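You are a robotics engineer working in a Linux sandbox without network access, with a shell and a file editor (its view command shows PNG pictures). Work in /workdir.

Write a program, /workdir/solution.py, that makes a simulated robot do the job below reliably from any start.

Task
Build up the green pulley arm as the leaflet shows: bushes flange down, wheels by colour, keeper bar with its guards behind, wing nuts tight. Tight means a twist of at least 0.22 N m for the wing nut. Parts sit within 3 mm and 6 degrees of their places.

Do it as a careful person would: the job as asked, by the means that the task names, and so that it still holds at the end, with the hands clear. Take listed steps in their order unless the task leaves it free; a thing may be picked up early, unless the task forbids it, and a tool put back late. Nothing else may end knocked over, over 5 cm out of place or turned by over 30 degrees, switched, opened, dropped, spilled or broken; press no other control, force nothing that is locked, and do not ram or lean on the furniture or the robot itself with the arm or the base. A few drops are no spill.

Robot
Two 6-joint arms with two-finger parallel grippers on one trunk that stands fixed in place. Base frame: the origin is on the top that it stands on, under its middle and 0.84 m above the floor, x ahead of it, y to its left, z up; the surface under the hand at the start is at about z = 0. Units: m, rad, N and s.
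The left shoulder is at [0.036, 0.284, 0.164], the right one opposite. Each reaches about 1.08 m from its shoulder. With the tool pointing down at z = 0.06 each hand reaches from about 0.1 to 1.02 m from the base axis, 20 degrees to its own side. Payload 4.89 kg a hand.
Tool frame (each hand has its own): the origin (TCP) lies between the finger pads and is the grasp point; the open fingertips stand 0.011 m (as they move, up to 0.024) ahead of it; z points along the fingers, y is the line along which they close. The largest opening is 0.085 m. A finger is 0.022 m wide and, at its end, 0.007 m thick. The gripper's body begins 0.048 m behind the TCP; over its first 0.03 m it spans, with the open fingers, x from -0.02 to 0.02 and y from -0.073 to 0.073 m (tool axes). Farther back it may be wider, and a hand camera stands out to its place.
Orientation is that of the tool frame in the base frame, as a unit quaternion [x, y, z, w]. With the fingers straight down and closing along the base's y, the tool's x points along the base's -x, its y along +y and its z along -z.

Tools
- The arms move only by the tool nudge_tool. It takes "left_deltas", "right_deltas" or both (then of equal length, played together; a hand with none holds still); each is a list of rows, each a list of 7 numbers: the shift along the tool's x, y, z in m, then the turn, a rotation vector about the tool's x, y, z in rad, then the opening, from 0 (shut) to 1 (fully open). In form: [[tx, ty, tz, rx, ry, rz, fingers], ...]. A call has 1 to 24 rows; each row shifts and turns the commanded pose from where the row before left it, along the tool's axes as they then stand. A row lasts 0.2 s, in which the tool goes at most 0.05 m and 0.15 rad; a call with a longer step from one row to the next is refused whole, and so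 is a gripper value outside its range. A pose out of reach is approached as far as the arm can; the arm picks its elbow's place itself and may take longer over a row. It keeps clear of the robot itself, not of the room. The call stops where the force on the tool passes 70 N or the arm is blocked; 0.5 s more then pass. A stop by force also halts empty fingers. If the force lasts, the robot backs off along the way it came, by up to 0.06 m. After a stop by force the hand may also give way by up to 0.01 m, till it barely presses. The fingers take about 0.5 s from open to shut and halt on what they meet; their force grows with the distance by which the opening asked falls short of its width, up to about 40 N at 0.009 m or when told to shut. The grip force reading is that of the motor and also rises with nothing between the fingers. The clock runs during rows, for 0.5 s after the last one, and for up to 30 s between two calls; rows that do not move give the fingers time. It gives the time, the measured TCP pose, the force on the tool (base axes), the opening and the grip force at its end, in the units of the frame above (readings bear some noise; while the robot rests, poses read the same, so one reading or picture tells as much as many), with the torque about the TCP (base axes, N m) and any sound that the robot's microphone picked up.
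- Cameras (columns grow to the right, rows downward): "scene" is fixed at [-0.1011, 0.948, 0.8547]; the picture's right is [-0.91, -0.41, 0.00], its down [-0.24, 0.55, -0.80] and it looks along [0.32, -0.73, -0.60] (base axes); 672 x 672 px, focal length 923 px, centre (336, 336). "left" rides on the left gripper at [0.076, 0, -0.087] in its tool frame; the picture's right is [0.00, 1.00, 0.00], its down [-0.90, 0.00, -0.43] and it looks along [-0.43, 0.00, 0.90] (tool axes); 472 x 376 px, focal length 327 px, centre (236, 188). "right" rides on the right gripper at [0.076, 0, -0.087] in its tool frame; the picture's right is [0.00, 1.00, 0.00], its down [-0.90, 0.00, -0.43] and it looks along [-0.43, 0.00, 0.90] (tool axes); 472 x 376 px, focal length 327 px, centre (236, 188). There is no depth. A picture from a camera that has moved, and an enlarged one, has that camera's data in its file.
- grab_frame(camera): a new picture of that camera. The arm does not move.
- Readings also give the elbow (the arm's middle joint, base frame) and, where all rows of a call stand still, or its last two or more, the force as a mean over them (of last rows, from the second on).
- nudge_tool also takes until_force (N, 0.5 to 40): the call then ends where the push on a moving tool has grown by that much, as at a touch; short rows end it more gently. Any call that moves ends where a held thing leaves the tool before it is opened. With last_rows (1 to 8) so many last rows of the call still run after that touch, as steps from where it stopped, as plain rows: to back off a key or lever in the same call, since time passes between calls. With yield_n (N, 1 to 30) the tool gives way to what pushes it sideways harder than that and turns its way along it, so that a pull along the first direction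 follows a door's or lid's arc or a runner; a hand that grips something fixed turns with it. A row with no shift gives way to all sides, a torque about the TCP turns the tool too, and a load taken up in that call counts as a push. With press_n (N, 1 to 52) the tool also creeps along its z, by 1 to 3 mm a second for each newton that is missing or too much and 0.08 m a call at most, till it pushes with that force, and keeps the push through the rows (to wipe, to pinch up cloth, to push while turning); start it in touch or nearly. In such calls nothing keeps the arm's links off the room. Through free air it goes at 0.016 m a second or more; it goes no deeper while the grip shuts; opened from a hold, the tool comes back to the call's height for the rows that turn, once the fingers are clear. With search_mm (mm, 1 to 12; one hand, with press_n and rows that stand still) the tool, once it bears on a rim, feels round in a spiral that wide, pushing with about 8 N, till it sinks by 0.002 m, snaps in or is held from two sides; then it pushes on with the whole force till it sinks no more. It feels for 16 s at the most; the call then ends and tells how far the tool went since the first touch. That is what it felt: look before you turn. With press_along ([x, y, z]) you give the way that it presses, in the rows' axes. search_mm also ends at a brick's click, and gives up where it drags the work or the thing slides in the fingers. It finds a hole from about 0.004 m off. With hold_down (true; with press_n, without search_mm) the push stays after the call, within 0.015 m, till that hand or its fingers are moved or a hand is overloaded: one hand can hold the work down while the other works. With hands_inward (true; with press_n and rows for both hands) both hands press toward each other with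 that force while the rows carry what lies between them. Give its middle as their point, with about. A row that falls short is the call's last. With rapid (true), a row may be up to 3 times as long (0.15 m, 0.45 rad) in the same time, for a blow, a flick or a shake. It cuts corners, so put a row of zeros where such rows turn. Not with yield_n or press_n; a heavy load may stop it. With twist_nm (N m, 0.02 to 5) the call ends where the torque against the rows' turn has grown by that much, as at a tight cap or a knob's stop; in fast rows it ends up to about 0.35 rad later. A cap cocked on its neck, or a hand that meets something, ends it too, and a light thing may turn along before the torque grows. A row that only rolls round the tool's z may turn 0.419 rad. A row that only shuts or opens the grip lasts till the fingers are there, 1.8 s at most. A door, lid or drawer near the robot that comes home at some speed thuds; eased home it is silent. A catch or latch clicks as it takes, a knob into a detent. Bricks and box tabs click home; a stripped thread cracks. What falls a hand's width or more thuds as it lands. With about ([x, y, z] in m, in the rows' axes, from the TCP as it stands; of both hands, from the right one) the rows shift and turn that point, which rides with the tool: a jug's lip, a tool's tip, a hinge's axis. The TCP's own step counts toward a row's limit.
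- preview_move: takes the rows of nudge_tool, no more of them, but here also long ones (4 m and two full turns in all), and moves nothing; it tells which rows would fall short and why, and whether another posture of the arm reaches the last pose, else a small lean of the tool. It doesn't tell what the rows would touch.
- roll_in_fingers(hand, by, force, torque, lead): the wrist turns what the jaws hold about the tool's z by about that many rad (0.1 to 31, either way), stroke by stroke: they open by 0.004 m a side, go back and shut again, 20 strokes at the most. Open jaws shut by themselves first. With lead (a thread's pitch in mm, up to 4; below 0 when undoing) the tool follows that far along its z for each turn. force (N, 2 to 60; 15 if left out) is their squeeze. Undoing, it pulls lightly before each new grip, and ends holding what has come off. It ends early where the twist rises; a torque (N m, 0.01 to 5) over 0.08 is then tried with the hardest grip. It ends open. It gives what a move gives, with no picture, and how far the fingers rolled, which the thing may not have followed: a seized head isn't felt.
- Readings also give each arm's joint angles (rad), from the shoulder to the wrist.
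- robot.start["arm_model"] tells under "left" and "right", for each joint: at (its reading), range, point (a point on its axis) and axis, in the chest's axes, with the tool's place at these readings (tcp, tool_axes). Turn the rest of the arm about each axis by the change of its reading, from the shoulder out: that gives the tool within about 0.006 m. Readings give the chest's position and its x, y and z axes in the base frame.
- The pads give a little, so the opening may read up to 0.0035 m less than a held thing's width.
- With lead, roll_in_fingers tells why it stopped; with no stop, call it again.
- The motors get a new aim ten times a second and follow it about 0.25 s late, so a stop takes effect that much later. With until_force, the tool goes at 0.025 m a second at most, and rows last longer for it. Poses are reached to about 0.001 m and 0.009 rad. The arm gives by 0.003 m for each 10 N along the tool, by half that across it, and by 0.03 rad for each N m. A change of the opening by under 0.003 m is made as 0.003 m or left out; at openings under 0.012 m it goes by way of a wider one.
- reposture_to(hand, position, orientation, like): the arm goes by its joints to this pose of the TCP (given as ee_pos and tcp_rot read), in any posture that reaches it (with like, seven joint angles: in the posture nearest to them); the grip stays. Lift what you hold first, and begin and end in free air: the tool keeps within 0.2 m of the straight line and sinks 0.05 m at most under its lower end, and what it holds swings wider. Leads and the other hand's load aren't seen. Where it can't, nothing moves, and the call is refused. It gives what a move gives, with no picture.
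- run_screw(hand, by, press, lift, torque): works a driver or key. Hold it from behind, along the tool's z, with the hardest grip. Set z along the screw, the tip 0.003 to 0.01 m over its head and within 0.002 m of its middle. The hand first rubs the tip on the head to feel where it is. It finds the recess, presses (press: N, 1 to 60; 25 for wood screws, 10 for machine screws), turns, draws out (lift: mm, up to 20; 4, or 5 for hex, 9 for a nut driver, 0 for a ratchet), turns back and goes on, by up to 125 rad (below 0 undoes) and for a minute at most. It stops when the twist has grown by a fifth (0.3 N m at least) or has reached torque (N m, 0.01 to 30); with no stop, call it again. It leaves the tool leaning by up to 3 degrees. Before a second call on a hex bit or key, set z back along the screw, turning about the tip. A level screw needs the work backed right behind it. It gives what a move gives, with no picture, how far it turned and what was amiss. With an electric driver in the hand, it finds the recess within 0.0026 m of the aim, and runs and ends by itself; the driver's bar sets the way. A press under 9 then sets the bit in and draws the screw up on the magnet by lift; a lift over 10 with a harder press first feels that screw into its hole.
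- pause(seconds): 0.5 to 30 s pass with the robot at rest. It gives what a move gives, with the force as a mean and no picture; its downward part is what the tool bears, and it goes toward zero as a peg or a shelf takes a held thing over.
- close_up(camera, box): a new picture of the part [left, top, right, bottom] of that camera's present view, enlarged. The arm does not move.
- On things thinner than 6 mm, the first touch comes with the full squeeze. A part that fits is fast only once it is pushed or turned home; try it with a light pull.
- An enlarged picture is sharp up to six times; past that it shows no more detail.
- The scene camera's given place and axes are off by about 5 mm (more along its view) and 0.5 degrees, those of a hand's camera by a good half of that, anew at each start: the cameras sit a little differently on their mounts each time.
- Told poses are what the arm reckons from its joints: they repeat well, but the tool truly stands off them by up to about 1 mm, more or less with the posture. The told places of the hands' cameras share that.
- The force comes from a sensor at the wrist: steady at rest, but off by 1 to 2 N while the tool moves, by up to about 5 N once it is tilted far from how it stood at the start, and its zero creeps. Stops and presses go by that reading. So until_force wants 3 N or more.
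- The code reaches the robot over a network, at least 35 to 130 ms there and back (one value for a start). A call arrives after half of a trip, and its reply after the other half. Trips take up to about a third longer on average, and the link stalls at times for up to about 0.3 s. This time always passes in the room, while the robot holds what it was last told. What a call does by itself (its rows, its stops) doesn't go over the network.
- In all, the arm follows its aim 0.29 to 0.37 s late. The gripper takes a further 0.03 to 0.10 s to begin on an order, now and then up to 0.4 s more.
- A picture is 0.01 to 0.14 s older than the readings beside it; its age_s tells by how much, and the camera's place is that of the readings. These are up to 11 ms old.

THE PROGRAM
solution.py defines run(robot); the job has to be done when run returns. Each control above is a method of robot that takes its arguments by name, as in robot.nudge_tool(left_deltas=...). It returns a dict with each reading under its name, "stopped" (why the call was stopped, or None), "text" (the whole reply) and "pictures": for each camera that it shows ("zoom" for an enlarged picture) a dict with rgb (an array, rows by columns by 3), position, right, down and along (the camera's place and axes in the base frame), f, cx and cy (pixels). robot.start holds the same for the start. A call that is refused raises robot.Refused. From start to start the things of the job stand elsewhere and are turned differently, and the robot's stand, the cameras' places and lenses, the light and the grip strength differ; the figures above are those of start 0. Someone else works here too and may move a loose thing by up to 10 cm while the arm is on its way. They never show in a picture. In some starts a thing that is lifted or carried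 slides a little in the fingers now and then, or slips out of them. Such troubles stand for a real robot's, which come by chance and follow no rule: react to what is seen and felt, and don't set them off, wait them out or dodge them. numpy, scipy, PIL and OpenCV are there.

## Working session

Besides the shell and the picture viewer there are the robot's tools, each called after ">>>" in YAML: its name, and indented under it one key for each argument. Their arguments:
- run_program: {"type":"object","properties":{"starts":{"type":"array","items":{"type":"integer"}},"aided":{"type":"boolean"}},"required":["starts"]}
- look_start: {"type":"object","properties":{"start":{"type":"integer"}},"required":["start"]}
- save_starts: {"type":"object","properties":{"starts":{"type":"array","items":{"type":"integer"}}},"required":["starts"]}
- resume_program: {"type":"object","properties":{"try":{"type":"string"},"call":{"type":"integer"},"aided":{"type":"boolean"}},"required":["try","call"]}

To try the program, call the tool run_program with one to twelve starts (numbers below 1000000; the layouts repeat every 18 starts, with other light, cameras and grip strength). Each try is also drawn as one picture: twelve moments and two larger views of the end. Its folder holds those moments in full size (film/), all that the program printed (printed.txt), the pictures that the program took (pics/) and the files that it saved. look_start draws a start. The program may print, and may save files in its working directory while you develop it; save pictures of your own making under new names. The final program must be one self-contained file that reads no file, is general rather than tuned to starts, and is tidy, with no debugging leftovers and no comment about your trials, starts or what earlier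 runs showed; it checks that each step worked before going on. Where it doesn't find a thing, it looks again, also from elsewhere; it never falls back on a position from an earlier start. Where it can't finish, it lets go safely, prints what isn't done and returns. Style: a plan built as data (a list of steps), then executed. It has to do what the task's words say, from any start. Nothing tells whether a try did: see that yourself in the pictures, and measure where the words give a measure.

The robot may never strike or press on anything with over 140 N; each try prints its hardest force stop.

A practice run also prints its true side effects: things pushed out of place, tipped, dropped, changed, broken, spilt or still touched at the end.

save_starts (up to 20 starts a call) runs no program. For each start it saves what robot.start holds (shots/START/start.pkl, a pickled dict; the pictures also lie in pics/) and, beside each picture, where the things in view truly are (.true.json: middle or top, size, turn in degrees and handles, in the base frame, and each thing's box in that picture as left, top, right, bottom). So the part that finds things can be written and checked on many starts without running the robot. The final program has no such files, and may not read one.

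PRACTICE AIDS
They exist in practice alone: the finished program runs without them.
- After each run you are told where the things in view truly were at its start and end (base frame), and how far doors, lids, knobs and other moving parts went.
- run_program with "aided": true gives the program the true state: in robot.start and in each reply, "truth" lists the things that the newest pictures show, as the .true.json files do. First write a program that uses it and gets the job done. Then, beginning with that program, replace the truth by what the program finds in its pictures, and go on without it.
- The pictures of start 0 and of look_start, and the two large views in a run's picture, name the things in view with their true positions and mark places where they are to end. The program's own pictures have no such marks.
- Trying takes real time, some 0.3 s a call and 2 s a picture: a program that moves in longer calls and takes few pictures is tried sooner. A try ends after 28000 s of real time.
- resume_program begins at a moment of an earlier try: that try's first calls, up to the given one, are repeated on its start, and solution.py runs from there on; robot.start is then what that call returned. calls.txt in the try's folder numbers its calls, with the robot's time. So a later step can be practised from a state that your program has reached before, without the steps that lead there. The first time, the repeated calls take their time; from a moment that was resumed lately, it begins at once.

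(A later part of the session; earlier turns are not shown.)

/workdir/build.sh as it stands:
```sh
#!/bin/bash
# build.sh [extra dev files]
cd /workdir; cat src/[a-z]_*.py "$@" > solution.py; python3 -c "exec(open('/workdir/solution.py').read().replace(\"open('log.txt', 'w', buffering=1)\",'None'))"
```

```bash
cd /workdir && sed -n 1,330p src/f_job.py
```

```text
# ---------------------------------------------------------------- the job

TRAVEL = 0.125  # TCP height at which the fingers and their load clear the tray and the arm
ABOVE_ALL = 0.29  # and at which they clear what stands round the work
BESIDE = np.array([0.04, 0.0, 0.0])  # from a thing to the TCP, for a steep view of it past the fingers
SURVEYS = [(0.36, 0.02, 0.45), (0.30, 0.04, 0.45), (0.33, -0.12, 0.29), (0.33, 0.18, 0.29),
           (0.25, -0.12, 0.29), (0.25, 0.18, 0.29)]
PROPPED, FALLEN, OVERTURNED = 0.12, 0.8, 1.92  # the tilts from which on a part counts as such
PINCH_PLAY = 9 * MM  # by which the fingers open wider than what they are to pinch
TIGHT = 0.38  # N m: well over what is asked, and well under what would drag the pulley arm round
STROKE_END = -1.15  # the wrist's roll at the end of a half turn; it leaves room for the tightening


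@dataclass
class Load:
    """A part in the fingers."""
    kind: Kind
    width: float
    taken_at: Pose  # where the tool took it
    pose: Pose = None  # in the tool's frame


class Job:
    def __init__(self, robot):
        self.hand, self.other = Hand(robot, "right"), Hand(robot, "left")
        self.arm = None  # pose of the pulley arm: x from its wall plate to its free end
        self.studs = []  # the studs' tops
        self.ground = None  # opposite corners of the patch of bench that the arm and its parts take up
        self.colours = None  # of the wheels, from the wall plate on
        self.begun = set()  # (kind, station) of the parts that the hand has set about
        self.fitted = set()  # and of those that are home
        self.seen = []  # (kind, colour, point) of the loose parts
        self.clearings = []  # (kind, point) of the flat places from which parts were taken
        self.failed_grips = []  # (point, yaw)
        self.held = None  # the Load that the hand carries
        self.unloaded = 0.0  # what the push last read in free air

    # ---- getting about

    def on_ground(self, point):
        return self.ground is None or np.all((self.ground[0] < point[:2]) & (point[:2] < self.ground[1]))

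    def travel(self, point, R=DOWN, z=TRAVEL, rest=2):
        """Goes over a point. If that is off the known ground, it comes to it from above."""
        target = Pose(at_height(point, z), R)
        if z >= ABOVE_ALL or self.on_ground(target.p) or self.on_ground(target.p - BESIDE):
            self.hand.rise(min(z, TRAVEL))
            return self.hand.move(target, rest=rest)
        self.hand.rise(ABOVE_ALL)
        self.hand.move(Pose(at_height(point, ABOVE_ALL), R))
        self.hand.descend(target, rest)

    def overview(self, place):
        if not self.held:
            self.hand.opening = FULL_OPENING
        self.travel(place, pointing(0, (0, 0.22, 0)), place[2])
        view = self.hand.look()
        return view, TopView(view, 18 * MM, self.hand.fingers())

    def clear_hands(self):
        """Lifts both hands. The idle arm rears up and turns inward, which takes its shoulder out of the way."""
        self.other.rise(0.55)
        self.other.move(Pose(np.array([0.36, 0.05, 0.95]), rz(-0.6) @ ry(-1.4) @ DOWN))
        self.hand.rise(0.42)

    def withdraw(self):
        self.hand.rise(TRAVEL)
        self.hand.move(Pose(np.array([0.35, -0.1, 0.35]), DOWN))

    def let_go(self):
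        """Puts back what the hand carries, or else opens it where it is, and lifts it."""
        hand, held, self.held = self.hand, self.held, None
        if held and hand.width > 2 * MM:
            self.travel(held.taken_at.p, held.taken_at.R, rest=0)
            hand.feel(-UP * TRAVEL, 5, 2.5 * MM)
            self.note(held.kind, held.taken_at.p)
        if hand.opening == 0:
            hand.set_jaws(min(hand.width + 16 * MM, FULL_OPENING))
        if hand.pose.p[2] < 0.06:
            hand.shift(-hand.pose.R[:, 2] * 0.04, 0.01)
        hand.rise(TRAVEL)

    # ---- finding things

    def note(self, kind, point, colour=None):
        self.forget(point)
        self.seen.append((kind, colour, at_height(point, max(point[2], 0.014))))

    def forget(self, point):
        self.seen = [note for note in self.seen if level_gap(note[2], point) > 0.02]

    def free_place(self, kind):
        """The flat place nearest to the middle of the work that has room for a part, or None."""
        places = [point for former, point in self.clearings if (former is WHEELS or kind is not WHEELS)
                  and all(level_gap(point, note[2]) > 0.045 for note in self.seen)]
        return min(places, key=lambda point: level_gap(point, self.arm.p), default=None)

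    def arm_model(self):
        return pulley_arm(sum(kind is WHEELS for kind, _ in self.fitted), (BARS, 1) in self.fitted)

    def find_arm(self):
        """Finds the pulley arm by its colour or, where parts cover that, round where it last stood."""
        model = self.arm_model()

        def sightings():
            for place in SURVEYS[1:] + SURVEYS[:1]:
                view, top = self.overview(place)
                yield recognise_strip(top, top.green(), model, 0)
                if self.arm:
                    poses = [Pose(self.arm.p, rz(0.025 * k) @ self.arm.R) for k in range(-20, 21)]
                    yield fit(view, model, poses, level_grid(0.11, 3 * MM), [0.01, 0.01, 0.002, 0, 0, 0.05], 2 * MM,
                              keep=8)

        best = best_of(sightings(), SURE)
        if best.score < LIKELY:
            raise Setback("the pulley arm was not found")
        self.arm = Pose(at_height(best.pose.p, 0), best.pose.R)
        self.studs = [self.arm.place([x * MM, 0, STUD_TOP]) for x in STATIONS]

    def on_a_stud(self, view, point):
        """Whether what a view shows at the point may be a stud, or a part that is on one."""
        return any(level_gap(view.on_level(view.project(point), z), top) < 12 * MM
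                   for top in self.studs for z in (0.03, 0.045, 0.06))

    def look_for(self, kind, point, radius, floors):
        """The pose of a loose part of that kind near the point, or None, and the enlarged view that shows it."""
        view = self.hand.look_at(point, kind.field)
        found = recognise(view, kind, point, radius, floors)
        usual = self.on_ground(found.pose.p) and found.pose.p[2] < 0.02
        loose = all(level_gap(found.pose.p, top) > 12 * MM for top in self.studs)
        return found.pose if loose and found.score > (LIKELY if usual else CLEAR) else None, view

    def survey(self, place, kind, count, floors=FLOORS[:1]):
        """Notes the loose parts of a kind that show from a place, until count of them are noted."""
        view, top = self.overview(place)
        found = []
        for point in {"bush": top.bushes, "wheel": top.wheels, "wing nut": top.nuts}[kind.name]():
            if len(found) == count:
                break
            if self.on_a_stud(view, point) or any(level_gap(point, known) < 0.02 for _, _, known in found):
                continue
            part, close = self.look_for(kind, point, 14 * MM, floors)
            if part:
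                found.append((kind, wheel_colour(close, part) if kind is WHEELS else None, part.place([0, 0, 0.01])))
        self.seen = [note for note in self.seen if note[0] is not kind] + found

    def find_part(self, kind, colour, near, count):
        """A loose part's pose and the close view that shows it. count: how many of its kind are loose."""
        for tries, place in enumerate([None] + SURVEYS):
            if place:
                self.survey(place, kind, count, FLOORS[:tries])
            points = [point for sort, tint, point in self.seen if sort is kind and colour in (None, tint)]
            for point in sorted(points, key=lambda point: level_gap(point, near) + len(self.failed_yaws(point))):
                self.hand.opening = kind.width + kind.play
                self.travel(point + BESIDE)
                self.forget(point)
                part, view = self.look_for(kind, point, 18 * MM, FLOORS)
                if part and (colour is None or wheel_colour(view, part) == colour):
                    self.note(kind, part.place([0, 0, 0.01]), colour)
                    return part, view
        raise Setback(f"no loose {colour + ' ' if colour else ''}{kind.name} was found")

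    def find_bar(self):
        for place in SURVEYS:
            _, top = self.overview(place)
            found = best_of((recognise_strip(top, top.black(), BAR, *rest) for rest in BAR_RESTS), SURE)
            if found.score > FAINT:
                self.hand.opening = BARS.width + BARS.play
                self.travel(found.pose.p, pointing(heading(found.pose.R[:, 0])), 0.16)
                poses = [Pose(found.pose.p + UP * rise, found.pose.R @ ry(pitch) @ rx(roll)) for rise, pitch, roll
                         in product((0, -6 * MM, 6 * MM), (0, -0.06, 0.06), (0, -0.15, 0.15))]
                found = fit(self.hand.look(), BAR, poses, level_grid(0.015, 1 * MM),
                            [0.01, 0.01, 0.01, 0.1, 0.1, 0.05], 0.8 * MM, self.hand.fingers(), keep=8)
                if found.score > LIKELY:
                    return found.pose
        raise Setback("the keeper bar was not found")

    def measure_stud(self, station):
        """Measures a stud's top from where the hand is. Tells whether it stands where it was thought to."""
        expected = self.studs[station]
        found = fit(self.hand.look_at(expected, 0.04), STUD_END, [Pose(expected, UPRIGHT)],
                    level_grid(6 * MM, 0.3 * MM), [0.01, 0.01, 0, 0, 0, 0], 0.25 * MM)
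        if found.score > LIKELY:
            self.studs[station] = found.pose.p
        return found.score > LIKELY

    def measure_held(self):
        """The pose of the carried part in the tool's frame."""
        hand, kind, expected = self.hand, self.held.kind, self.held.pose
        if not hand.holds(self.held.width):
            raise Setback(f"the {kind.name} is no longer in the fingers")
        tool, pivot = hand.pose, np.array([0, 0, 0.018])
        view = hand.look() if kind is BARS else hand.look_at((tool @ expected).place([0, 0, 0.01]), 0.7 * kind.field)

        def slid_by(steps, radius):
            tilts = np.arange(-steps, steps + 1) * 0.06
            spins = tilts[::2] if kind is NUTS else [0]
            poses = [tool @ Pose(pivot - ry(tilt) @ pivot, ry(tilt)) @ expected @ Pose(np.zeros(3), rz(spin))
                     for tilt in tilts for spin in spins]
            shifts = level_grid(radius, 0.6 * MM)[:, [0, 2, 1]] @ tool.R.T
            return fit(view, kind.model, poses, shifts, [0.005] * 3 + [0.05] * 3, 0.4 * MM, hand.fingers(), keep=5)

        best = best_of((slid_by(*scope) for scope in ((0, 3 * MM), (8, 10 * MM))), SURE)
        if best.score > FAINT:
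            self.held.pose = tool.inverse() @ best.pose
        return self.held.pose

    def seen_on_stud(self, kind, station):
        """Looks at a stud, and returns the pose of the part of that kind on it, or None."""
        place = self.studs[station]
        self.travel(place + BESIDE)
        if kind is BARS:
            view, origin, attitudes = self.hand.look(), self.arm_middle().p, [self.arm_middle().R]
        else:
            view, origin = self.hand.look_at(at_height(place, kind.seat + 0.012), 0.7 * kind.field), place
            attitudes = [pose.R for pose in kind.standing]
        heights = np.arange(kind.seat - 2 * MM, STUD_TOP + 2 * MM, 0.8 * MM)
        shifts = np.vstack([level_grid(1.8 * MM, 0.6 * MM) + UP * (z - kind.seat) for z in heights])
        screens = self.hand.fingers() + [face_planes(stud(0) * MM + at_height(top, 0)) for top in self.studs]
        found = fit(view, kind.model, [Pose(at_height(origin, kind.seat), R) for R in attitudes], shifts,
                    [0.003] * 3 + [0.03] * 3, 0.4 * MM, screens)
        return found.pose if found.score > FAINT else None

    def arm_middle(self):
        """The middle of the row of studs, and its direction, as last measured."""
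        return Pose(np.mean(self.studs, axis=0), rz(heading(self.studs[-1] - self.studs[0])))

    # ---- preparing

    def take_stock(self):
        """Finds the wheels. With the pulley arm they mark out the ground where the hand has room."""
        wheels = {}
        for place in SURVEYS:
            self.survey(place, WHEELS, len(self.colours))
            wheels.update({colour: point for _, colour, point in self.seen})
            if len(wheels) == len(self.colours):
                points = np.array([*self.studs, *wheels.values()])[:, :2]
                self.ground = (points.min(axis=0) - 0.05, points.max(axis=0) + 0.05)
                return
        raise Setback("the four wheels were not found")

    def calibrate(self):
        """Finds how the camera sits on its mount, from several views of one wheel."""
        hand = self.hand
        wheel, _ = self.find_part(WHEELS, None, self.arm.p + [0, 0.1, 0], 4)
        top = wheel.place([0, 0, 16 * MM])
        hand.opening = FULL_OPENING
        views = []
        for offset, yaw, lean in (((0.03, 0.05, 0.13), 0, 0), ((0, 0, 0.07), 1.5, 0), ((0, 0, 0.07), 0, 0.3),
                                  ((0, 0, 0.07), -1.5, 0), ((0, 0, 0.07), 0, -0.45), ((0, -0.04, 0.19), 0, 0)):
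            hand.move(Pose(top + ry(lean) @ offset, pointing(yaw, (0, lean, 0))), rest=2)
            views.append(hand.look_at(top, 0.095))
        lens, centre, ring = hand.lens, wheel.p, circle(0.025, 16 * MM)

        def misses(values):
            for view in views:
                view.correct(values[:7])
            return np.concatenate([((view.project(ring + values[7:]) - uv) / view.scale(centre)).ravel()
                                   for view, uv in zip(views, seen)])

        usual = np.array([0.003] * 3 + [0.006] * 3 + [0.004])
        for radius in (12 * MM, 2 * MM):
            fits = [fit(view, WHEEL, [Pose(centre, UPRIGHT)], level_grid(radius, 0.6 * MM), [0.01] * 3 + [0] * 3,
                        0.6 * MM) for view in views]
            seen = [view.project(ring + found.pose.p) for view, found in zip(views, fits)]
            values = least_squares(lambda x: np.r_[misses(x) / (0.4 * MM), x[:7] / usual], np.r_[lens, centre],
                                   x_scale=MM).x
            worst = np.abs(misses(values)).max()
            lens, centre = values[:7], values[7:]
        if worst > 0.8 * MM or min(found.score for found in fits) < LIKELY:
            raise Setback("the views of the wheel do not agree")
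        hand.lens = lens
        self.note(WHEELS, top, wheel_colour(views[0], Pose(centre, UPRIGHT)))

    def read_leaflet(self):
        hand, readings = self.hand, []
        for ahead, aside, lean in ((0.13, -0.1, -0.55), (0.1, 0.0, -0.6), (0.1, -0.2, -0.6), (0.13, -0.1, -0.3)):
            hand.move(Pose(at_height(self.arm.p + [ahead, aside, 0], 0.34), pointing(0, (0, lean, 0))), rest=1)
            for across, width in ((0.5, 1), (0.3, 0.55), (0.6, 0.55)):
                readings += wheel_orders(hand.enlarge(hand.size * [across, 0.3], hand.size[0] * width).rgb)
            order = max(readings, key=readings.count, default=None)
            if readings.count(order) >= max(2, 0.75 * len(readings)):
                self.colours = order
                return
        raise Setback("the order of the wheels could not be read from the leaflet")

    # ---- taking parts

    def failed_yaws(self, place):
        return [yaw for point, yaw in self.failed_grips if level_gap(point, place) < 15 * MM]

    def yaw_cost(self, part, yaw):
        """Speaks for small yaws, and against those at which a grip of this part has failed."""
        return 0.003 * abs(yaw) + sum(math.cos(yaw - failed) ** 8 for failed in self.failed_yaws(part.p))

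    def grip_yaw(self, kind, part, view):
        """The yaw at which to take a standing part: along a nut's wings, else where the fingers have most room."""
        if kind is NUTS:
            return wrap(heading(part.R[:, 0]) + 0.5, math.pi) - 0.5
        gap = np.linspace(kind.width / 2 + 2 * MM, (kind.width + kind.play) / 2 + 12 * MM, 9)
        footprint = np.array([(x, side * y, z) for x in np.linspace(-0.013, 0.013, 14) for y in gap
                              for side in (1, -1) for z in (2 * MM, 17 * MM)])
        yaws = np.arange(-7, 5) * math.pi / 12
        crowding = clutter(view, kind.model, part, [part.p + footprint @ rz(yaw).T for yaw in yaws])
        return yaws[np.argmin(crowding + [self.yaw_cost(part, yaw) for yaw in yaws])]

    def best_pinch(self, kind, part, view):
        """The tool's pose and the width of a pinch that holds a part squarely and keeps clear of other things."""
        corners, body = part.place(kind.model.corners), part.place(kind.model.points[::6])
        if part.tilt < PROPPED:
            corners = corners[corners[:, 2] > corners[:, 2].max() - 8 * MM]
        to_arm, solids = self.arm.inverse(), self.arm_model().solids
        pinches, costs, footprints = [], [], []
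        for yaw in self.hand.bearing(part.p) + np.arange(-10, 11) * math.pi / 12:
            closing = rz(yaw)[:, 1]
            along = corners @ closing
            a, b = (corners[np.abs(along - end) < 0.7 * MM].mean(0) for end in (along.min(), along.max()))
            width, skew = np.ptp(along), 1 - unit(b - a) @ closing
            gripper, tips = (gripper_points(width + PINCH_PLAY, length) for length in (0.075, 0.02))
            for lean, aside in product((0, 0.35, 0.7), (0, 6 * MM, -6 * MM)):
                R = rz(yaw) @ ry(lean) @ DOWN
                grip = Pose((a + b) / 2 + R @ [aside, 0, 4 * MM - fingertips(width)], R)
                fouled = inside((to_arm @ grip).place(gripper), solids, 2 * MM)
                drawn = np.vstack([body - R[:, 2] * back for back in np.arange(0.015, 0.061, 0.005)])
                hooked = inside(to_arm.place(drawn), solids, 1 * MM).any()
                pinches.append((grip, width))
                footprints.append(grip.place(tips))
                costs.append(3 * skew + 0.05 * lean + 3 * abs(aside) + self.yaw_cost(part, yaw)
                             + hooked + fouled.any() + 10 * fouled.mean())
```

```bash
cd /workdir && sed -n 331,700p src/f_job.py; cat src/g_plan.py
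```

```text
        return pinches[np.argmin(clutter(view, kind.model, part, footprints) + costs)]

    def reach(self, kind, point, width, leeway):
        """Feels its way to the point, of which it may fall short by the leeway, and closes the fingers.
        At a touch it first backs off if they lengthen much in closing to the width."""
        hand = self.hand
        way = point - hand.pose.p
        self.unloaded = hand.push
        lengthening = fingertips(width) - fingertips(hand.opening)
        if hand.feel(way, 4, 2 * MM) and lengthening > 1.2 * MM:
            hand.move(hand.pose.shifted(-unit(way) * lengthening))
        if (point - hand.pose.p) @ unit(way) > leeway:
            raise Setback(f"the fingers met something on their way to the {kind.name}")
        hand.set_jaws(0)

    def now_holds(self, load):
        self.forget(self.failed_grips.pop()[0])
        self.held = load

    def take(self, kind, part, yaw, spot=None, width=None):
        """Grips a part from above and lifts it. spot, width: where on it, if not round its middle."""
        hand, R = self.hand, pointing(yaw)
        spot, width = spot or (0, 0, kind.tip_level), width or kind.width
        self.failed_grips.append((part.p, yaw))
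        hand.opening = width + kind.play
        self.travel(part.place(spot), R, rest=0)
        hand.descend(Pose(at_height(part.place(spot), max(part.p[2] + 0.06, 0.075)), R), rest=2)
        view = hand.look() if kind is BARS else hand.look_at(part.place([0, 0, 0.01]), 0.7 * kind.field)
        again = fit(view, kind.model, [part], level_grid(5 * MM, 0.6 * MM), [0.005, 0.005, 0.001, 0, 0, 0.05],
                    0.5 * MM, hand.fingers())
        if again.score < LIKELY:
            raise Setback(f"the {kind.name} is no longer where it was")
        part = again.pose
        grip = part.place(spot) + UP * fingertips(width)
        hand.descend(Pose(grip + UP * 0.028, R), rest=1)
        self.reach(kind, at_height(hand.pose.p, grip[2]), width, kind.leeway)
        if not hand.holds(width):
            raise Setback(f"the fingers did not close on the {kind.name}")
        in_tool = hand.pose.inverse() @ part
        self.now_holds(Load(kind, width, hand.pose, in_tool.shifted(in_tool.place(spot) * [0, -1, 0])))
        if kind in (BUSHES, WHEELS) and part.p[2] < 0.01:
            self.clearings.append((kind, part.p))
        hand.move(hand.pose.shifted(UP * 0.02), pace=0.01)

    def take_bar(self):
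        """Takes the keeper bar across its middle or, if it lies askew or that has failed, by one of its guards."""
        bar = self.find_bar()
        along, failures = heading(bar.R[:, 0]), len(self.failed_yaws(bar.p))
        if bar.tilt < PROPPED and not failures:
            return self.take(BARS, bar, wrap(along + math.pi / 2, math.pi) - math.pi / 2)
        guard = sorted(STATIONS, key=abs)[failures % len(STATIONS)]
        self.take(BARS, bar, along + math.pi / 2, (guard * MM, 27 * MM, -3 * MM), 12 * MM)

    def carry_to(self, kind, place, R):
        """Draws a pinched part out and sets it down at the place, with the tool in the attitude R."""
        hand = self.hand
        taken_at, back = hand.pose, -hand.pose.R[:, 2]
        if self.caught(back) or hand.feel(back * 0.06, 4, 3 * MM):
            hand.feel(taken_at.p - hand.pose.p, 8, 3 * MM)
            raise Setback(f"the {kind.name} does not come free")
        self.now_holds(Load(kind, hand.width, taken_at))
        self.travel(place, pointing(lean_and_yaw(R)[1]), rest=0)
        hand.move(Pose(at_height(place - R[:, 2] * 0.02, 0.1), R))
        hand.descend(hand.pose.shifted(-UP * 0.04), rest=2)
        if hand.width < 2 * MM:
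            raise Setback(f"the {kind.name} is no longer in the fingers")
        hand.feel(-UP * 0.06, 4, 1.5 * MM)
        self.held = None
        hand.set_jaws(hand.width + 10 * MM)
        hand.move(hand.pose.shifted(UP * 0.04), pace=0.01)
        hand.rise(TRAVEL)
        self.note(kind, place)

    def stand_up(self, kind, part, place):
        """Takes a fallen part across its axis, swings it nearly upright and sets it down at the place.
        A nut that rests on its wing tips is only swung onto its side."""
        hand = self.hand
        centre, yaw = part.place([0, 0, kind.lying_grip]), heading(-part.R[:, 2])
        bearing = hand.bearing(centre)
        R = pointing(bearing + np.clip(wrap(yaw - bearing), -ROLL_RANGE, ROLL_RANGE))
        self.failed_grips.append((part.p, yaw))
        hand.opening = kind.lying_width + 6 * MM
        self.travel(centre, R, rest=0)
        hand.align(Pose(centre + UP * (fingertips(hand.opening) + kind.lying_width / 2 + 3 * MM), R))
        highest = FLOORS[0] + 3 * MM if kind is NUTS else centre[2]  # a nut's lower wing lies on the floor
        self.reach(kind, hand.pose.p + UP * (highest - 9 * MM - hand.tip_height), kind.lying_width, 9 * MM)
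        if not hand.holds(kind.lying_width):
            raise Setback(f"the fingers did not close on the fallen {kind.name}")
        swing = part.tilt - 1.5 if part.tilt > OVERTURNED else 1.05
        self.carry_to(kind, place, pointing(math.pi / 2, (-swing, 0, 0)))

    def move_out(self, kind, part, view, place):
        """Pinches a part that is propped up or hemmed in, and carries it to the place."""
        hand = self.hand
        grip, width = self.best_pinch(kind, part, view)
        self.failed_grips.append((part.p, lean_and_yaw(grip.R)[1]))
        hand.opening = width + PINCH_PLAY
        before = grip.shifted(-grip.R[:, 2] * 0.035)
        self.travel(grip.p - grip.R[:, 2] * 0.08, grip.R, max(TRAVEL, grip.p[2] + 0.08), rest=0)
        hand.descend(grip.shifted(-grip.R[:, 2] * 0.08))
        hand.descend(before, rest=1)
        self.reach(kind, grip.p, width, 12 * MM)
        if not 3 * MM < hand.width < width + 4 * MM:
            raise Setback(f"the fingers did not close on the {kind.name}")
        self.carry_to(kind, place, grip.R)

    def awkward(self, part):
        """Whether a part had better be moved to a flat, open place first."""
        along, across, _ = self.arm.inverse().place(part.p)
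        by_the_arm = abs(across) < 0.07 and -0.27 < along < 0.2
        return by_the_arm or bool(self.failed_yaws(part.p)) or PROPPED < part.tilt < FALLEN

    def fetch(self, kind, station):
        """Finds a part for the station and takes it, the right way up."""
        if kind is BARS:
            return self.take_bar()
        colour, near = self.colours[station] if kind is WHEELS else None, self.studs[station]
        for _ in range(6):
            part, view = self.find_part(kind, colour, near, len(STATIONS) - station)
            place = self.free_place(kind)
            near = part.p if place is None else place
            if place is not None and self.awkward(part):
                self.move_out(kind, part, view, near)
            elif part.tilt > FALLEN:
                self.stand_up(kind, part, near)
            else:
                return self.take(kind, part, self.grip_yaw(kind, part, view))
        raise Setback(f"the {kind.name} could not be set upright")

    # ---- fitting parts

    def hold_over(self, kind, station, yaw=None):
        """Brings the carried part in line with its stud or studs, just over their tops."""
        hand = self.hand
        for last in (False, True):
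            if kind is BARS:
                row = self.arm_middle()
                R = pointing(lean_and_yaw(row.R @ self.held.pose.R.T)[1])
                self.travel(self.studs[station] + R @ [-0.05, 0.035 * R[:, 1] @ row.R[:, 1], 0], R)
            else:
                self.travel(self.studs[station] + BESIDE)
            before = self.studs[station]
            if self.measure_stud(station):
                break
            if last:
                raise Setback("the stud was not found")
            self.find_arm()
        held = self.measure_held()
        if kind is BARS:
            target = row.shifted(self.studs[station] - before)
        else:
            swing = np.cross((DOWN @ held.R)[:, 2], UP)
            R = turn(unit(swing) * math.asin(np.linalg.norm(swing))) @ DOWN @ held.R
            target = Pose(self.studs[station], rz(yaw or 0) @ R)
        tool = target.shifted(UP * 3 * MM) @ held.inverse()
        hand.move(Pose(at_height(tool.p, TRAVEL), tool.R))
        hand.align(tool)
        self.unloaded = hand.push
        return held

    def caught(self, way=UP):
        """Tries with a light pull whether the part in the fingers holds on to something."""
        for _ in range(2):
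            self.hand.shift(way * 4 * MM, 1 * MM, rest=2)
            if self.hand.push < self.unloaded - 3.5:
                self.hand.shift(-way * 3 * MM, 1 * MM)
                return True
        return False

    def slide_on(self, kind, station):
        """Lowers the carried part over its stud as far as it goes lightly, and lets go of it."""
        hand = self.hand
        for depth in (9 * MM, 9 * MM, 3.5 * MM):
            held = self.hold_over(kind, station)
            hand.feel(-UP * 9 * MM, 5, 1.2 * MM)
            if (hand.pose @ held).p[2] > STUD_TOP - 1.5 * MM:
                continue
            borne = hand.feel(UP * (kind.seat - 5 * MM - (hand.pose @ held).p[2]), 11, 2 * MM)
            underside = (hand.pose @ held).p[2]
            if underside < STUD_TOP - depth and (borne or underside > kind.seat - 3.5 * MM) or self.caught():
                hand.set_jaws(self.held.width + kind.play)
                self.held = None
                return hand.rise(TRAVEL)
        raise Setback(f"the {kind.name} does not go over the stud")

    def press_home(self, kind, station):
        """Presses a part down with the fingertips, to either side of the stud."""
        hand = self.hand
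        middle = self.arm_middle()
        place = middle.p if kind is BARS else self.studs[station]
        R = pointing(heading(middle.R[:, 0]) + math.pi / 2)
        hand.opening = kind.press_gap
        self.travel(place, R, rest=1)
        hand.align(Pose(at_height(place, STUD_TOP + 8 * MM + fingertips(kind.press_gap)), R))
        face = kind.seat + kind.press_face
        hand.feel(UP * (face - 2 * MM - hand.tip_height), 5, 2.5 * MM)
        for _ in range(14):
            hand.shift(-UP * 3.9 * MM, 1 * MM)
            if hand.push > (20 if hand.tip_height < face + 0.3 * MM else 48):
                break
        hand.shift(UP * 0.015, 3 * MM)
        hand.rise(TRAVEL)

    def resume(self, kind, station):
        """The pose of a part that an earlier attempt has left on its stud, or None."""
        if (kind, station) not in self.begun:
            self.begun.add((kind, station))
            return None
        part = self.seen_on_stud(kind, station)
        if part is None and not self.measure_stud(station):
            self.find_arm()
            part = self.seen_on_stud(kind, station)
        return part

    def fit_part(self, kind, station):
        """Sees to it that the part is on its stud and home."""
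        part = self.resume(kind, station)
        if part is None:
            self.fetch(kind, station)
            self.slide_on(kind, station)
            part = self.seen_on_stud(kind, station)
        if part is not None and (kind is WHEELS or part.p[2] > kind.seat + 1.8 * MM):
            self.press_home(kind, station)
            part = self.seen_on_stud(kind, station)
        if part is None or part.p[2] > kind.seat + 2.8 * MM:
            raise Setback(f"the {kind.name} is not home")
        self.fitted.add((kind, station))

    def start_thread(self, station):
        """Sets the carried nut on its stud and turns it until a light pull shows that the thread has taken."""
        hand = self.hand
        for _ in range(3):
            held = self.hold_over(NUTS, station, hand.bearing(self.studs[station]) + 2.75)
            if not hand.feel(-UP * 7 * MM, 4, 1 * MM):
                continue
            step = hand.row(rotation=hand.pose.R.T @ -UP * ROW_TURN)
            hand.send([step] * round((hand.roll - STROKE_END) / ROW_TURN), press_n=5, about=[float(v) for v in held.p])
            if self.caught():
                self.held = None
                hand.set_jaws(0.05)
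                return lean_and_yaw(hand.pose.R)[1]
        raise Setback("the wing nut's thread does not take")

    def wind_tight(self, at_rest):
        """Turns the gripped nut on in small steps, until two in a row have met the full twist, or one much more."""
        hand, twists = self.hand, [0.0, 0.0]
        while min(twists[-2:]) < TIGHT and twists[-1] < 1.35 * TIGHT:
            if hand.roll < 0.08 - ROLL_RANGE or len(twists) > 26:
                raise Setback("the wing nut is not tight yet")
            hand.send(hand.roll_rows(0.08, 0.04))
            twists.append(hand.twist - at_rest)

    def screw_down(self, station, wings):
        """Runs a started nut down in half turns and tightens it. wings: the heading of its wings."""
        hand, place = self.hand, self.studs[station]
        lowest = hand.bearing(place) + STROKE_END + 0.3
        hand.opening = 0.05
        grip = Pose(at_height(place, NUTS.seat + 3.5 * MM + fingertips(NUTS.width)),
                    pointing(lowest + (wings - lowest) % math.pi))
        if level_gap(hand.pose.p, place) > 5 * MM:
            self.travel(place, grip.R, rest=0)
        else:
            hand.send(hand.roll_rows(-2.9))
        hand.align(grip)
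        for _ in range(20):
            at_rest = hand.twist
            hand.set_jaws(0)
            if not hand.holds(NUTS.width):
                raise Setback("the fingers did not close on the wing nut's hub")
            if hand.send(hand.roll_rows(hand.roll - STROKE_END), twist_nm=0.12):
                self.wind_tight(at_rest)
                hand.set_jaws(0.05)
                return hand.rise(TRAVEL)
            hand.opening = 0.05
            hand.send([hand.row()] + hand.roll_rows(-math.pi))
        raise Setback("the wing nut does not get tight")

    def fit_nut(self, station):
        nut = self.resume(NUTS, station)
        if nut is None:
            self.fetch(NUTS, station)
            self.screw_down(station, self.start_thread(station))
        else:
            self.screw_down(station, heading(nut.R[:, 0]))
        nut = self.seen_on_stud(NUTS, station)
        if nut is None or nut.p[2] > NUTS.seat + 4 * MM:
            raise Setback("the wing nut is not down on the bar")


# ---------------------------------------------------------------- the plan

ATTEMPTS = 6
STUDS = range(len(STATIONS))
PLAN = [
    ("lift the hands clear", Job.clear_hands, ()),
    ("find the pulley arm", Job.find_arm, ()),
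    ("read the wheels' order from the leaflet", Job.read_leaflet, ()),
    ("find the wheels", Job.take_stock, ()),
    ("calibrate the camera", Job.calibrate, ()),
    ("measure the pulley arm", Job.find_arm, ()),
    *[(f"fit the bush on stud {i + 1}", Job.fit_part, (BUSHES, i)) for i in STUDS],
    *[(f"fit the wheel on stud {i + 1}", Job.fit_part, (WHEELS, i)) for i in STUDS],
    ("fit the keeper bar", Job.fit_part, (BARS, 1)),
    *[(f"screw the wing nut tight on stud {i + 1}", Job.fit_nut, (i,)) for i in STUDS],
    ("take the hand away", Job.withdraw, ()),
]


def run(robot):
    job = Job(robot)
    troubles = (Setback, robot.Refused)
    for index, (name, action, arguments) in enumerate(PLAN):
        for _ in range(ATTEMPTS):
            try:
                action(job, *arguments)
                break
            except troubles as trouble:
                print(f"{name}: {trouble}")
                with suppress(*troubles):
                    job.let_go()
        else:
            with suppress(*troubles):
                job.withdraw()
            print("Not done:", "; ".join(step[0] for step in PLAN[index:]))
            return
    print("The pulley arm is built up.")
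```

>>> run_program:
  starts: [3,10]
  aided: true

```text
start 3: the program ran to its end; ended at 294 s after 195 calls; force stops 0; side effects: none; picture: runs/027_start3/film.png
truly, at the start (base frame, m): green pulley arm middle [0.232, 0.055, 0.043], turned -90.0 degrees; brass bush middle [0.348, 0.29, 0.015], turned -90.0 degrees; red pulley wheel middle [0.43, -0.091, 0.012], turned -90.0 degrees; brass bush middle [0.348, 0.24, 0.015], turned -90.0 degrees; yellow pulley wheel middle [0.43, 0.283, 0.012], turned -90.0 degrees; brass bush middle [0.433, 0.14, 0.015], turned -90.0 degrees; white pulley wheel middle [0.43, -0.173, 0.012], turned -90.0 degrees; brass bush middle [0.433, 0.085, 0.015], turned -90.0 degrees; blue pulley wheel middle [0.43, 0.201, 0.012], turned -90.0 degrees; black keeper bar middle [0.356, 0.055, 0.018], turned -90.0 degrees; wing nut middle [0.433, 0.025, 0.015], turned 180.0 degrees; wing nut middle [0.433, -0.033, 0.015], turned 180.0 degrees; wing nut middle [0.348, -0.123, 0.015], turned 180.0 degrees; wing nut middle [0.348, -0.181, 0.015], turned 180.0 degrees; spray bottle trigger middle [0.65, 0.233, 0.225], turned to -0.0 degrees (shut 0.0, open 20.0); lid middle [0.63, -0.295, 0.18], turned 94.0 degrees
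truly, at the end (base frame, m): green pulley arm middle [0.232, 0.056, 0.043], turned -90.0 degrees; brass bush middle [0.347, 0.29, 0.015], turned -90.0 degrees; red pulley wheel middle [0.43, -0.091, 0.012], turned -90.0 degrees; brass bush middle [0.347, 0.24, 0.015], turned -90.0 degrees; yellow pulley wheel middle [0.429, 0.283, 0.012], turned -90.0 degrees; brass bush middle [0.432, 0.139, 0.015], turned -90.0 degrees; white pulley wheel middle [0.43, -0.173, 0.012], turned -90.0 degrees; brass bush middle [0.432, 0.084, 0.015], turned -90.0 degrees; blue pulley wheel middle [0.429, 0.201, 0.012], turned -90.0 degrees; black keeper bar middle [0.34, 0.068, 0.018], turned -88.0 degrees; wing nut middle [0.432, 0.024, 0.015], turned 180.0 degrees; wing nut middle [0.432, -0.034, 0.015], turned 180.0 degrees; wing nut middle [0.347, -0.124, 0.015], turned -180.0 degrees; wing nut middle [0.347, -0.182, 0.015], turned 180.0 degrees; long beige tray middle [0.386, 0.054, 0.011], turned -90.0 degrees; pulley arm leaflet middle [0.605, -0.028, 0.133], turned -90.0 degrees
truly, parts that move: spray bottle trigger turns from 0 (shut) to 20 (open) degrees: -0 at the start, -0 to -0 on the way, -0 at the end
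took 0.026000000000000002 [344.6  53.8  17.6] 0.6 [([0.355, 0.055, 0.037], 0, -90.0)]
took 0.012 [312.9  44.3   9.7] 8.7 [([0.325, 0.044, 0.03], 14, -90.0)]
   over studs: underside 55.6 47.0
took 0.026000000000000002 [313.8  39.4  14.8] 4.4 [([0.325, 0.04, 0.036], 5, -91.0)]
   over studs: underside 56.4 46.5
took 0.012 [315.3  42.8   4.4] 21.4 [([0.326, 0.043, 0.031], 24, -90.0)]
   over studs: underside 56.2 47.5
took 0.026000000000000002 [314.9  53.7  15.5] 4.5 [([0.326, 0.054, 0.036], 5, -93.0)]
   over studs: underside 56.2 46.6
[294s #195] The pulley arm is built up.
time 294.3 cpu 14

start 10: the program ran to its end; ended at 295 s after 195 calls; force stops 0; side effects: none; picture: runs/027_start10/film.png
truly, at the start (base frame, m): green pulley arm middle [0.232, 0.005, 0.043], turned -90.0 degrees; brass bush middle [0.348, 0.24, 0.015], turned -90.0 degrees; red pulley wheel middle [0.43, -0.141, 0.012], turned -90.0 degrees; brass bush middle [0.348, 0.19, 0.015], turned -90.0 degrees; yellow pulley wheel middle [0.43, 0.233, 0.012], turned -90.0 degrees; brass bush middle [0.433, 0.09, 0.015], turned -90.0 degrees; white pulley wheel middle [0.43, -0.223, 0.012], turned -90.0 degrees; brass bush middle [0.433, 0.035, 0.015], turned -90.0 degrees; blue pulley wheel middle [0.43, 0.151, 0.012], turned -90.0 degrees; black keeper bar middle [0.356, 0.005, 0.018], turned -90.0 degrees; wing nut middle [0.433, -0.025, 0.015], turned 180.0 degrees; wing nut middle [0.433, -0.083, 0.015], turned 180.0 degrees; wing nut middle [0.348, -0.173, 0.015], turned 180.0 degrees; wing nut middle [0.348, -0.231, 0.015], turned 180.0 degrees; spray bottle trigger middle [0.65, 0.183, 0.225], turned to -0.0 degrees (shut 0.0, open 20.0); lid middle [0.597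, -0.345, 0.18], turned 103.0 degrees
truly, at the end (base frame, m): green pulley arm middle [0.232, 0.005, 0.043], turned -90.0 degrees; brass bush middle [0.346, 0.242, 0.015], turned -90.0 degrees; red pulley wheel middle [0.428, -0.139, 0.012], turned -90.0 degrees; yellow pulley wheel middle [0.428, 0.235, 0.012], turned -90.0 degrees; brass bush middle [0.431, 0.092, 0.015], turned -90.0 degrees; white pulley wheel middle [0.428, -0.221, 0.012], turned -90.0 degrees; brass bush middle [0.431, 0.037, 0.015], turned -90.0 degrees; blue pulley wheel middle [0.428, 0.153, 0.012], turned -90.0 degrees; black keeper bar middle [0.324, 0.007, 0.01], turned -90.0 degrees; wing nut middle [0.43, -0.023, 0.015], turned -180.0 degrees; wing nut middle [0.43, -0.081, 0.015], turned -180.0 degrees; wing nut middle [0.343, -0.17, 0.015], turned -180.0 degrees; wing nut middle [0.345, -0.228, 0.015], turned 180.0 degrees; long beige tray middle [0.385, 0.008, 0.011], turned -90.0 degrees; pulley arm leaflet middle [0.605, -0.078, 0.133], turned -90.0 degrees; sponge middle [0.53, 0.2, 0.016]
truly, parts that move: spray bottle trigger turns from 0 (shut) to 20 (open) degrees: -0 at the start, -0 to -0 on the way, -0 at the end; bag sealer arm turns from 0 (shut) to 24 (open) degrees: -0 at the start, -0 to -0 on the way, -0 at the end
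took 0.026000000000000002 [345.4   5.6  19.9] 1.0 [([0.356, 0.005, 0.038], 0, -90.0)]
took 0.026000000000000002 [306.4  -4.4  14. ] 4.6 [([0.319, -0.005, 0.033], 6, -90.0)]
   over studs: underside 56.8 47.4
took 0.012 [316.2  -9.5   7.7] 20.3 [([0.327, -0.01, 0.031], 22, -90.0)]
   over studs: underside 56.2 47.5
took 0.026000000000000002 [332.4  26.   19.8] 1.1 [([0.344, 0.025, 0.038], 0, -92.0)]
   over studs: underside 56.0 46.7
took 0.026000000000000002 [330.9   7.4  19.8] 1.0 [([0.342, 0.007, 0.038], 0, -89.0)]
   over studs: underside 55.7 47.3
[294s #195] The pulley arm is built up.
time 294.5 cpu 12
```

```bash
cd /workdir && rm -rf dev/src_v3 && cp -r src dev/src_v3 && ./build.sh dev/hooks.py && tail -3 solution.py
```

```text
    try: _run(_Robot(robot))
    except Exception: _tb.print_exc(); _tb.print_exc(file=_log)
    _pk.dump(_fits, open('fits.pkl', 'wb')); _pk.dump(_TR, open('truth.pkl', 'wb')); _print('time', _S['t'], 'cpu', round(_tm.process_time() - t0))
```

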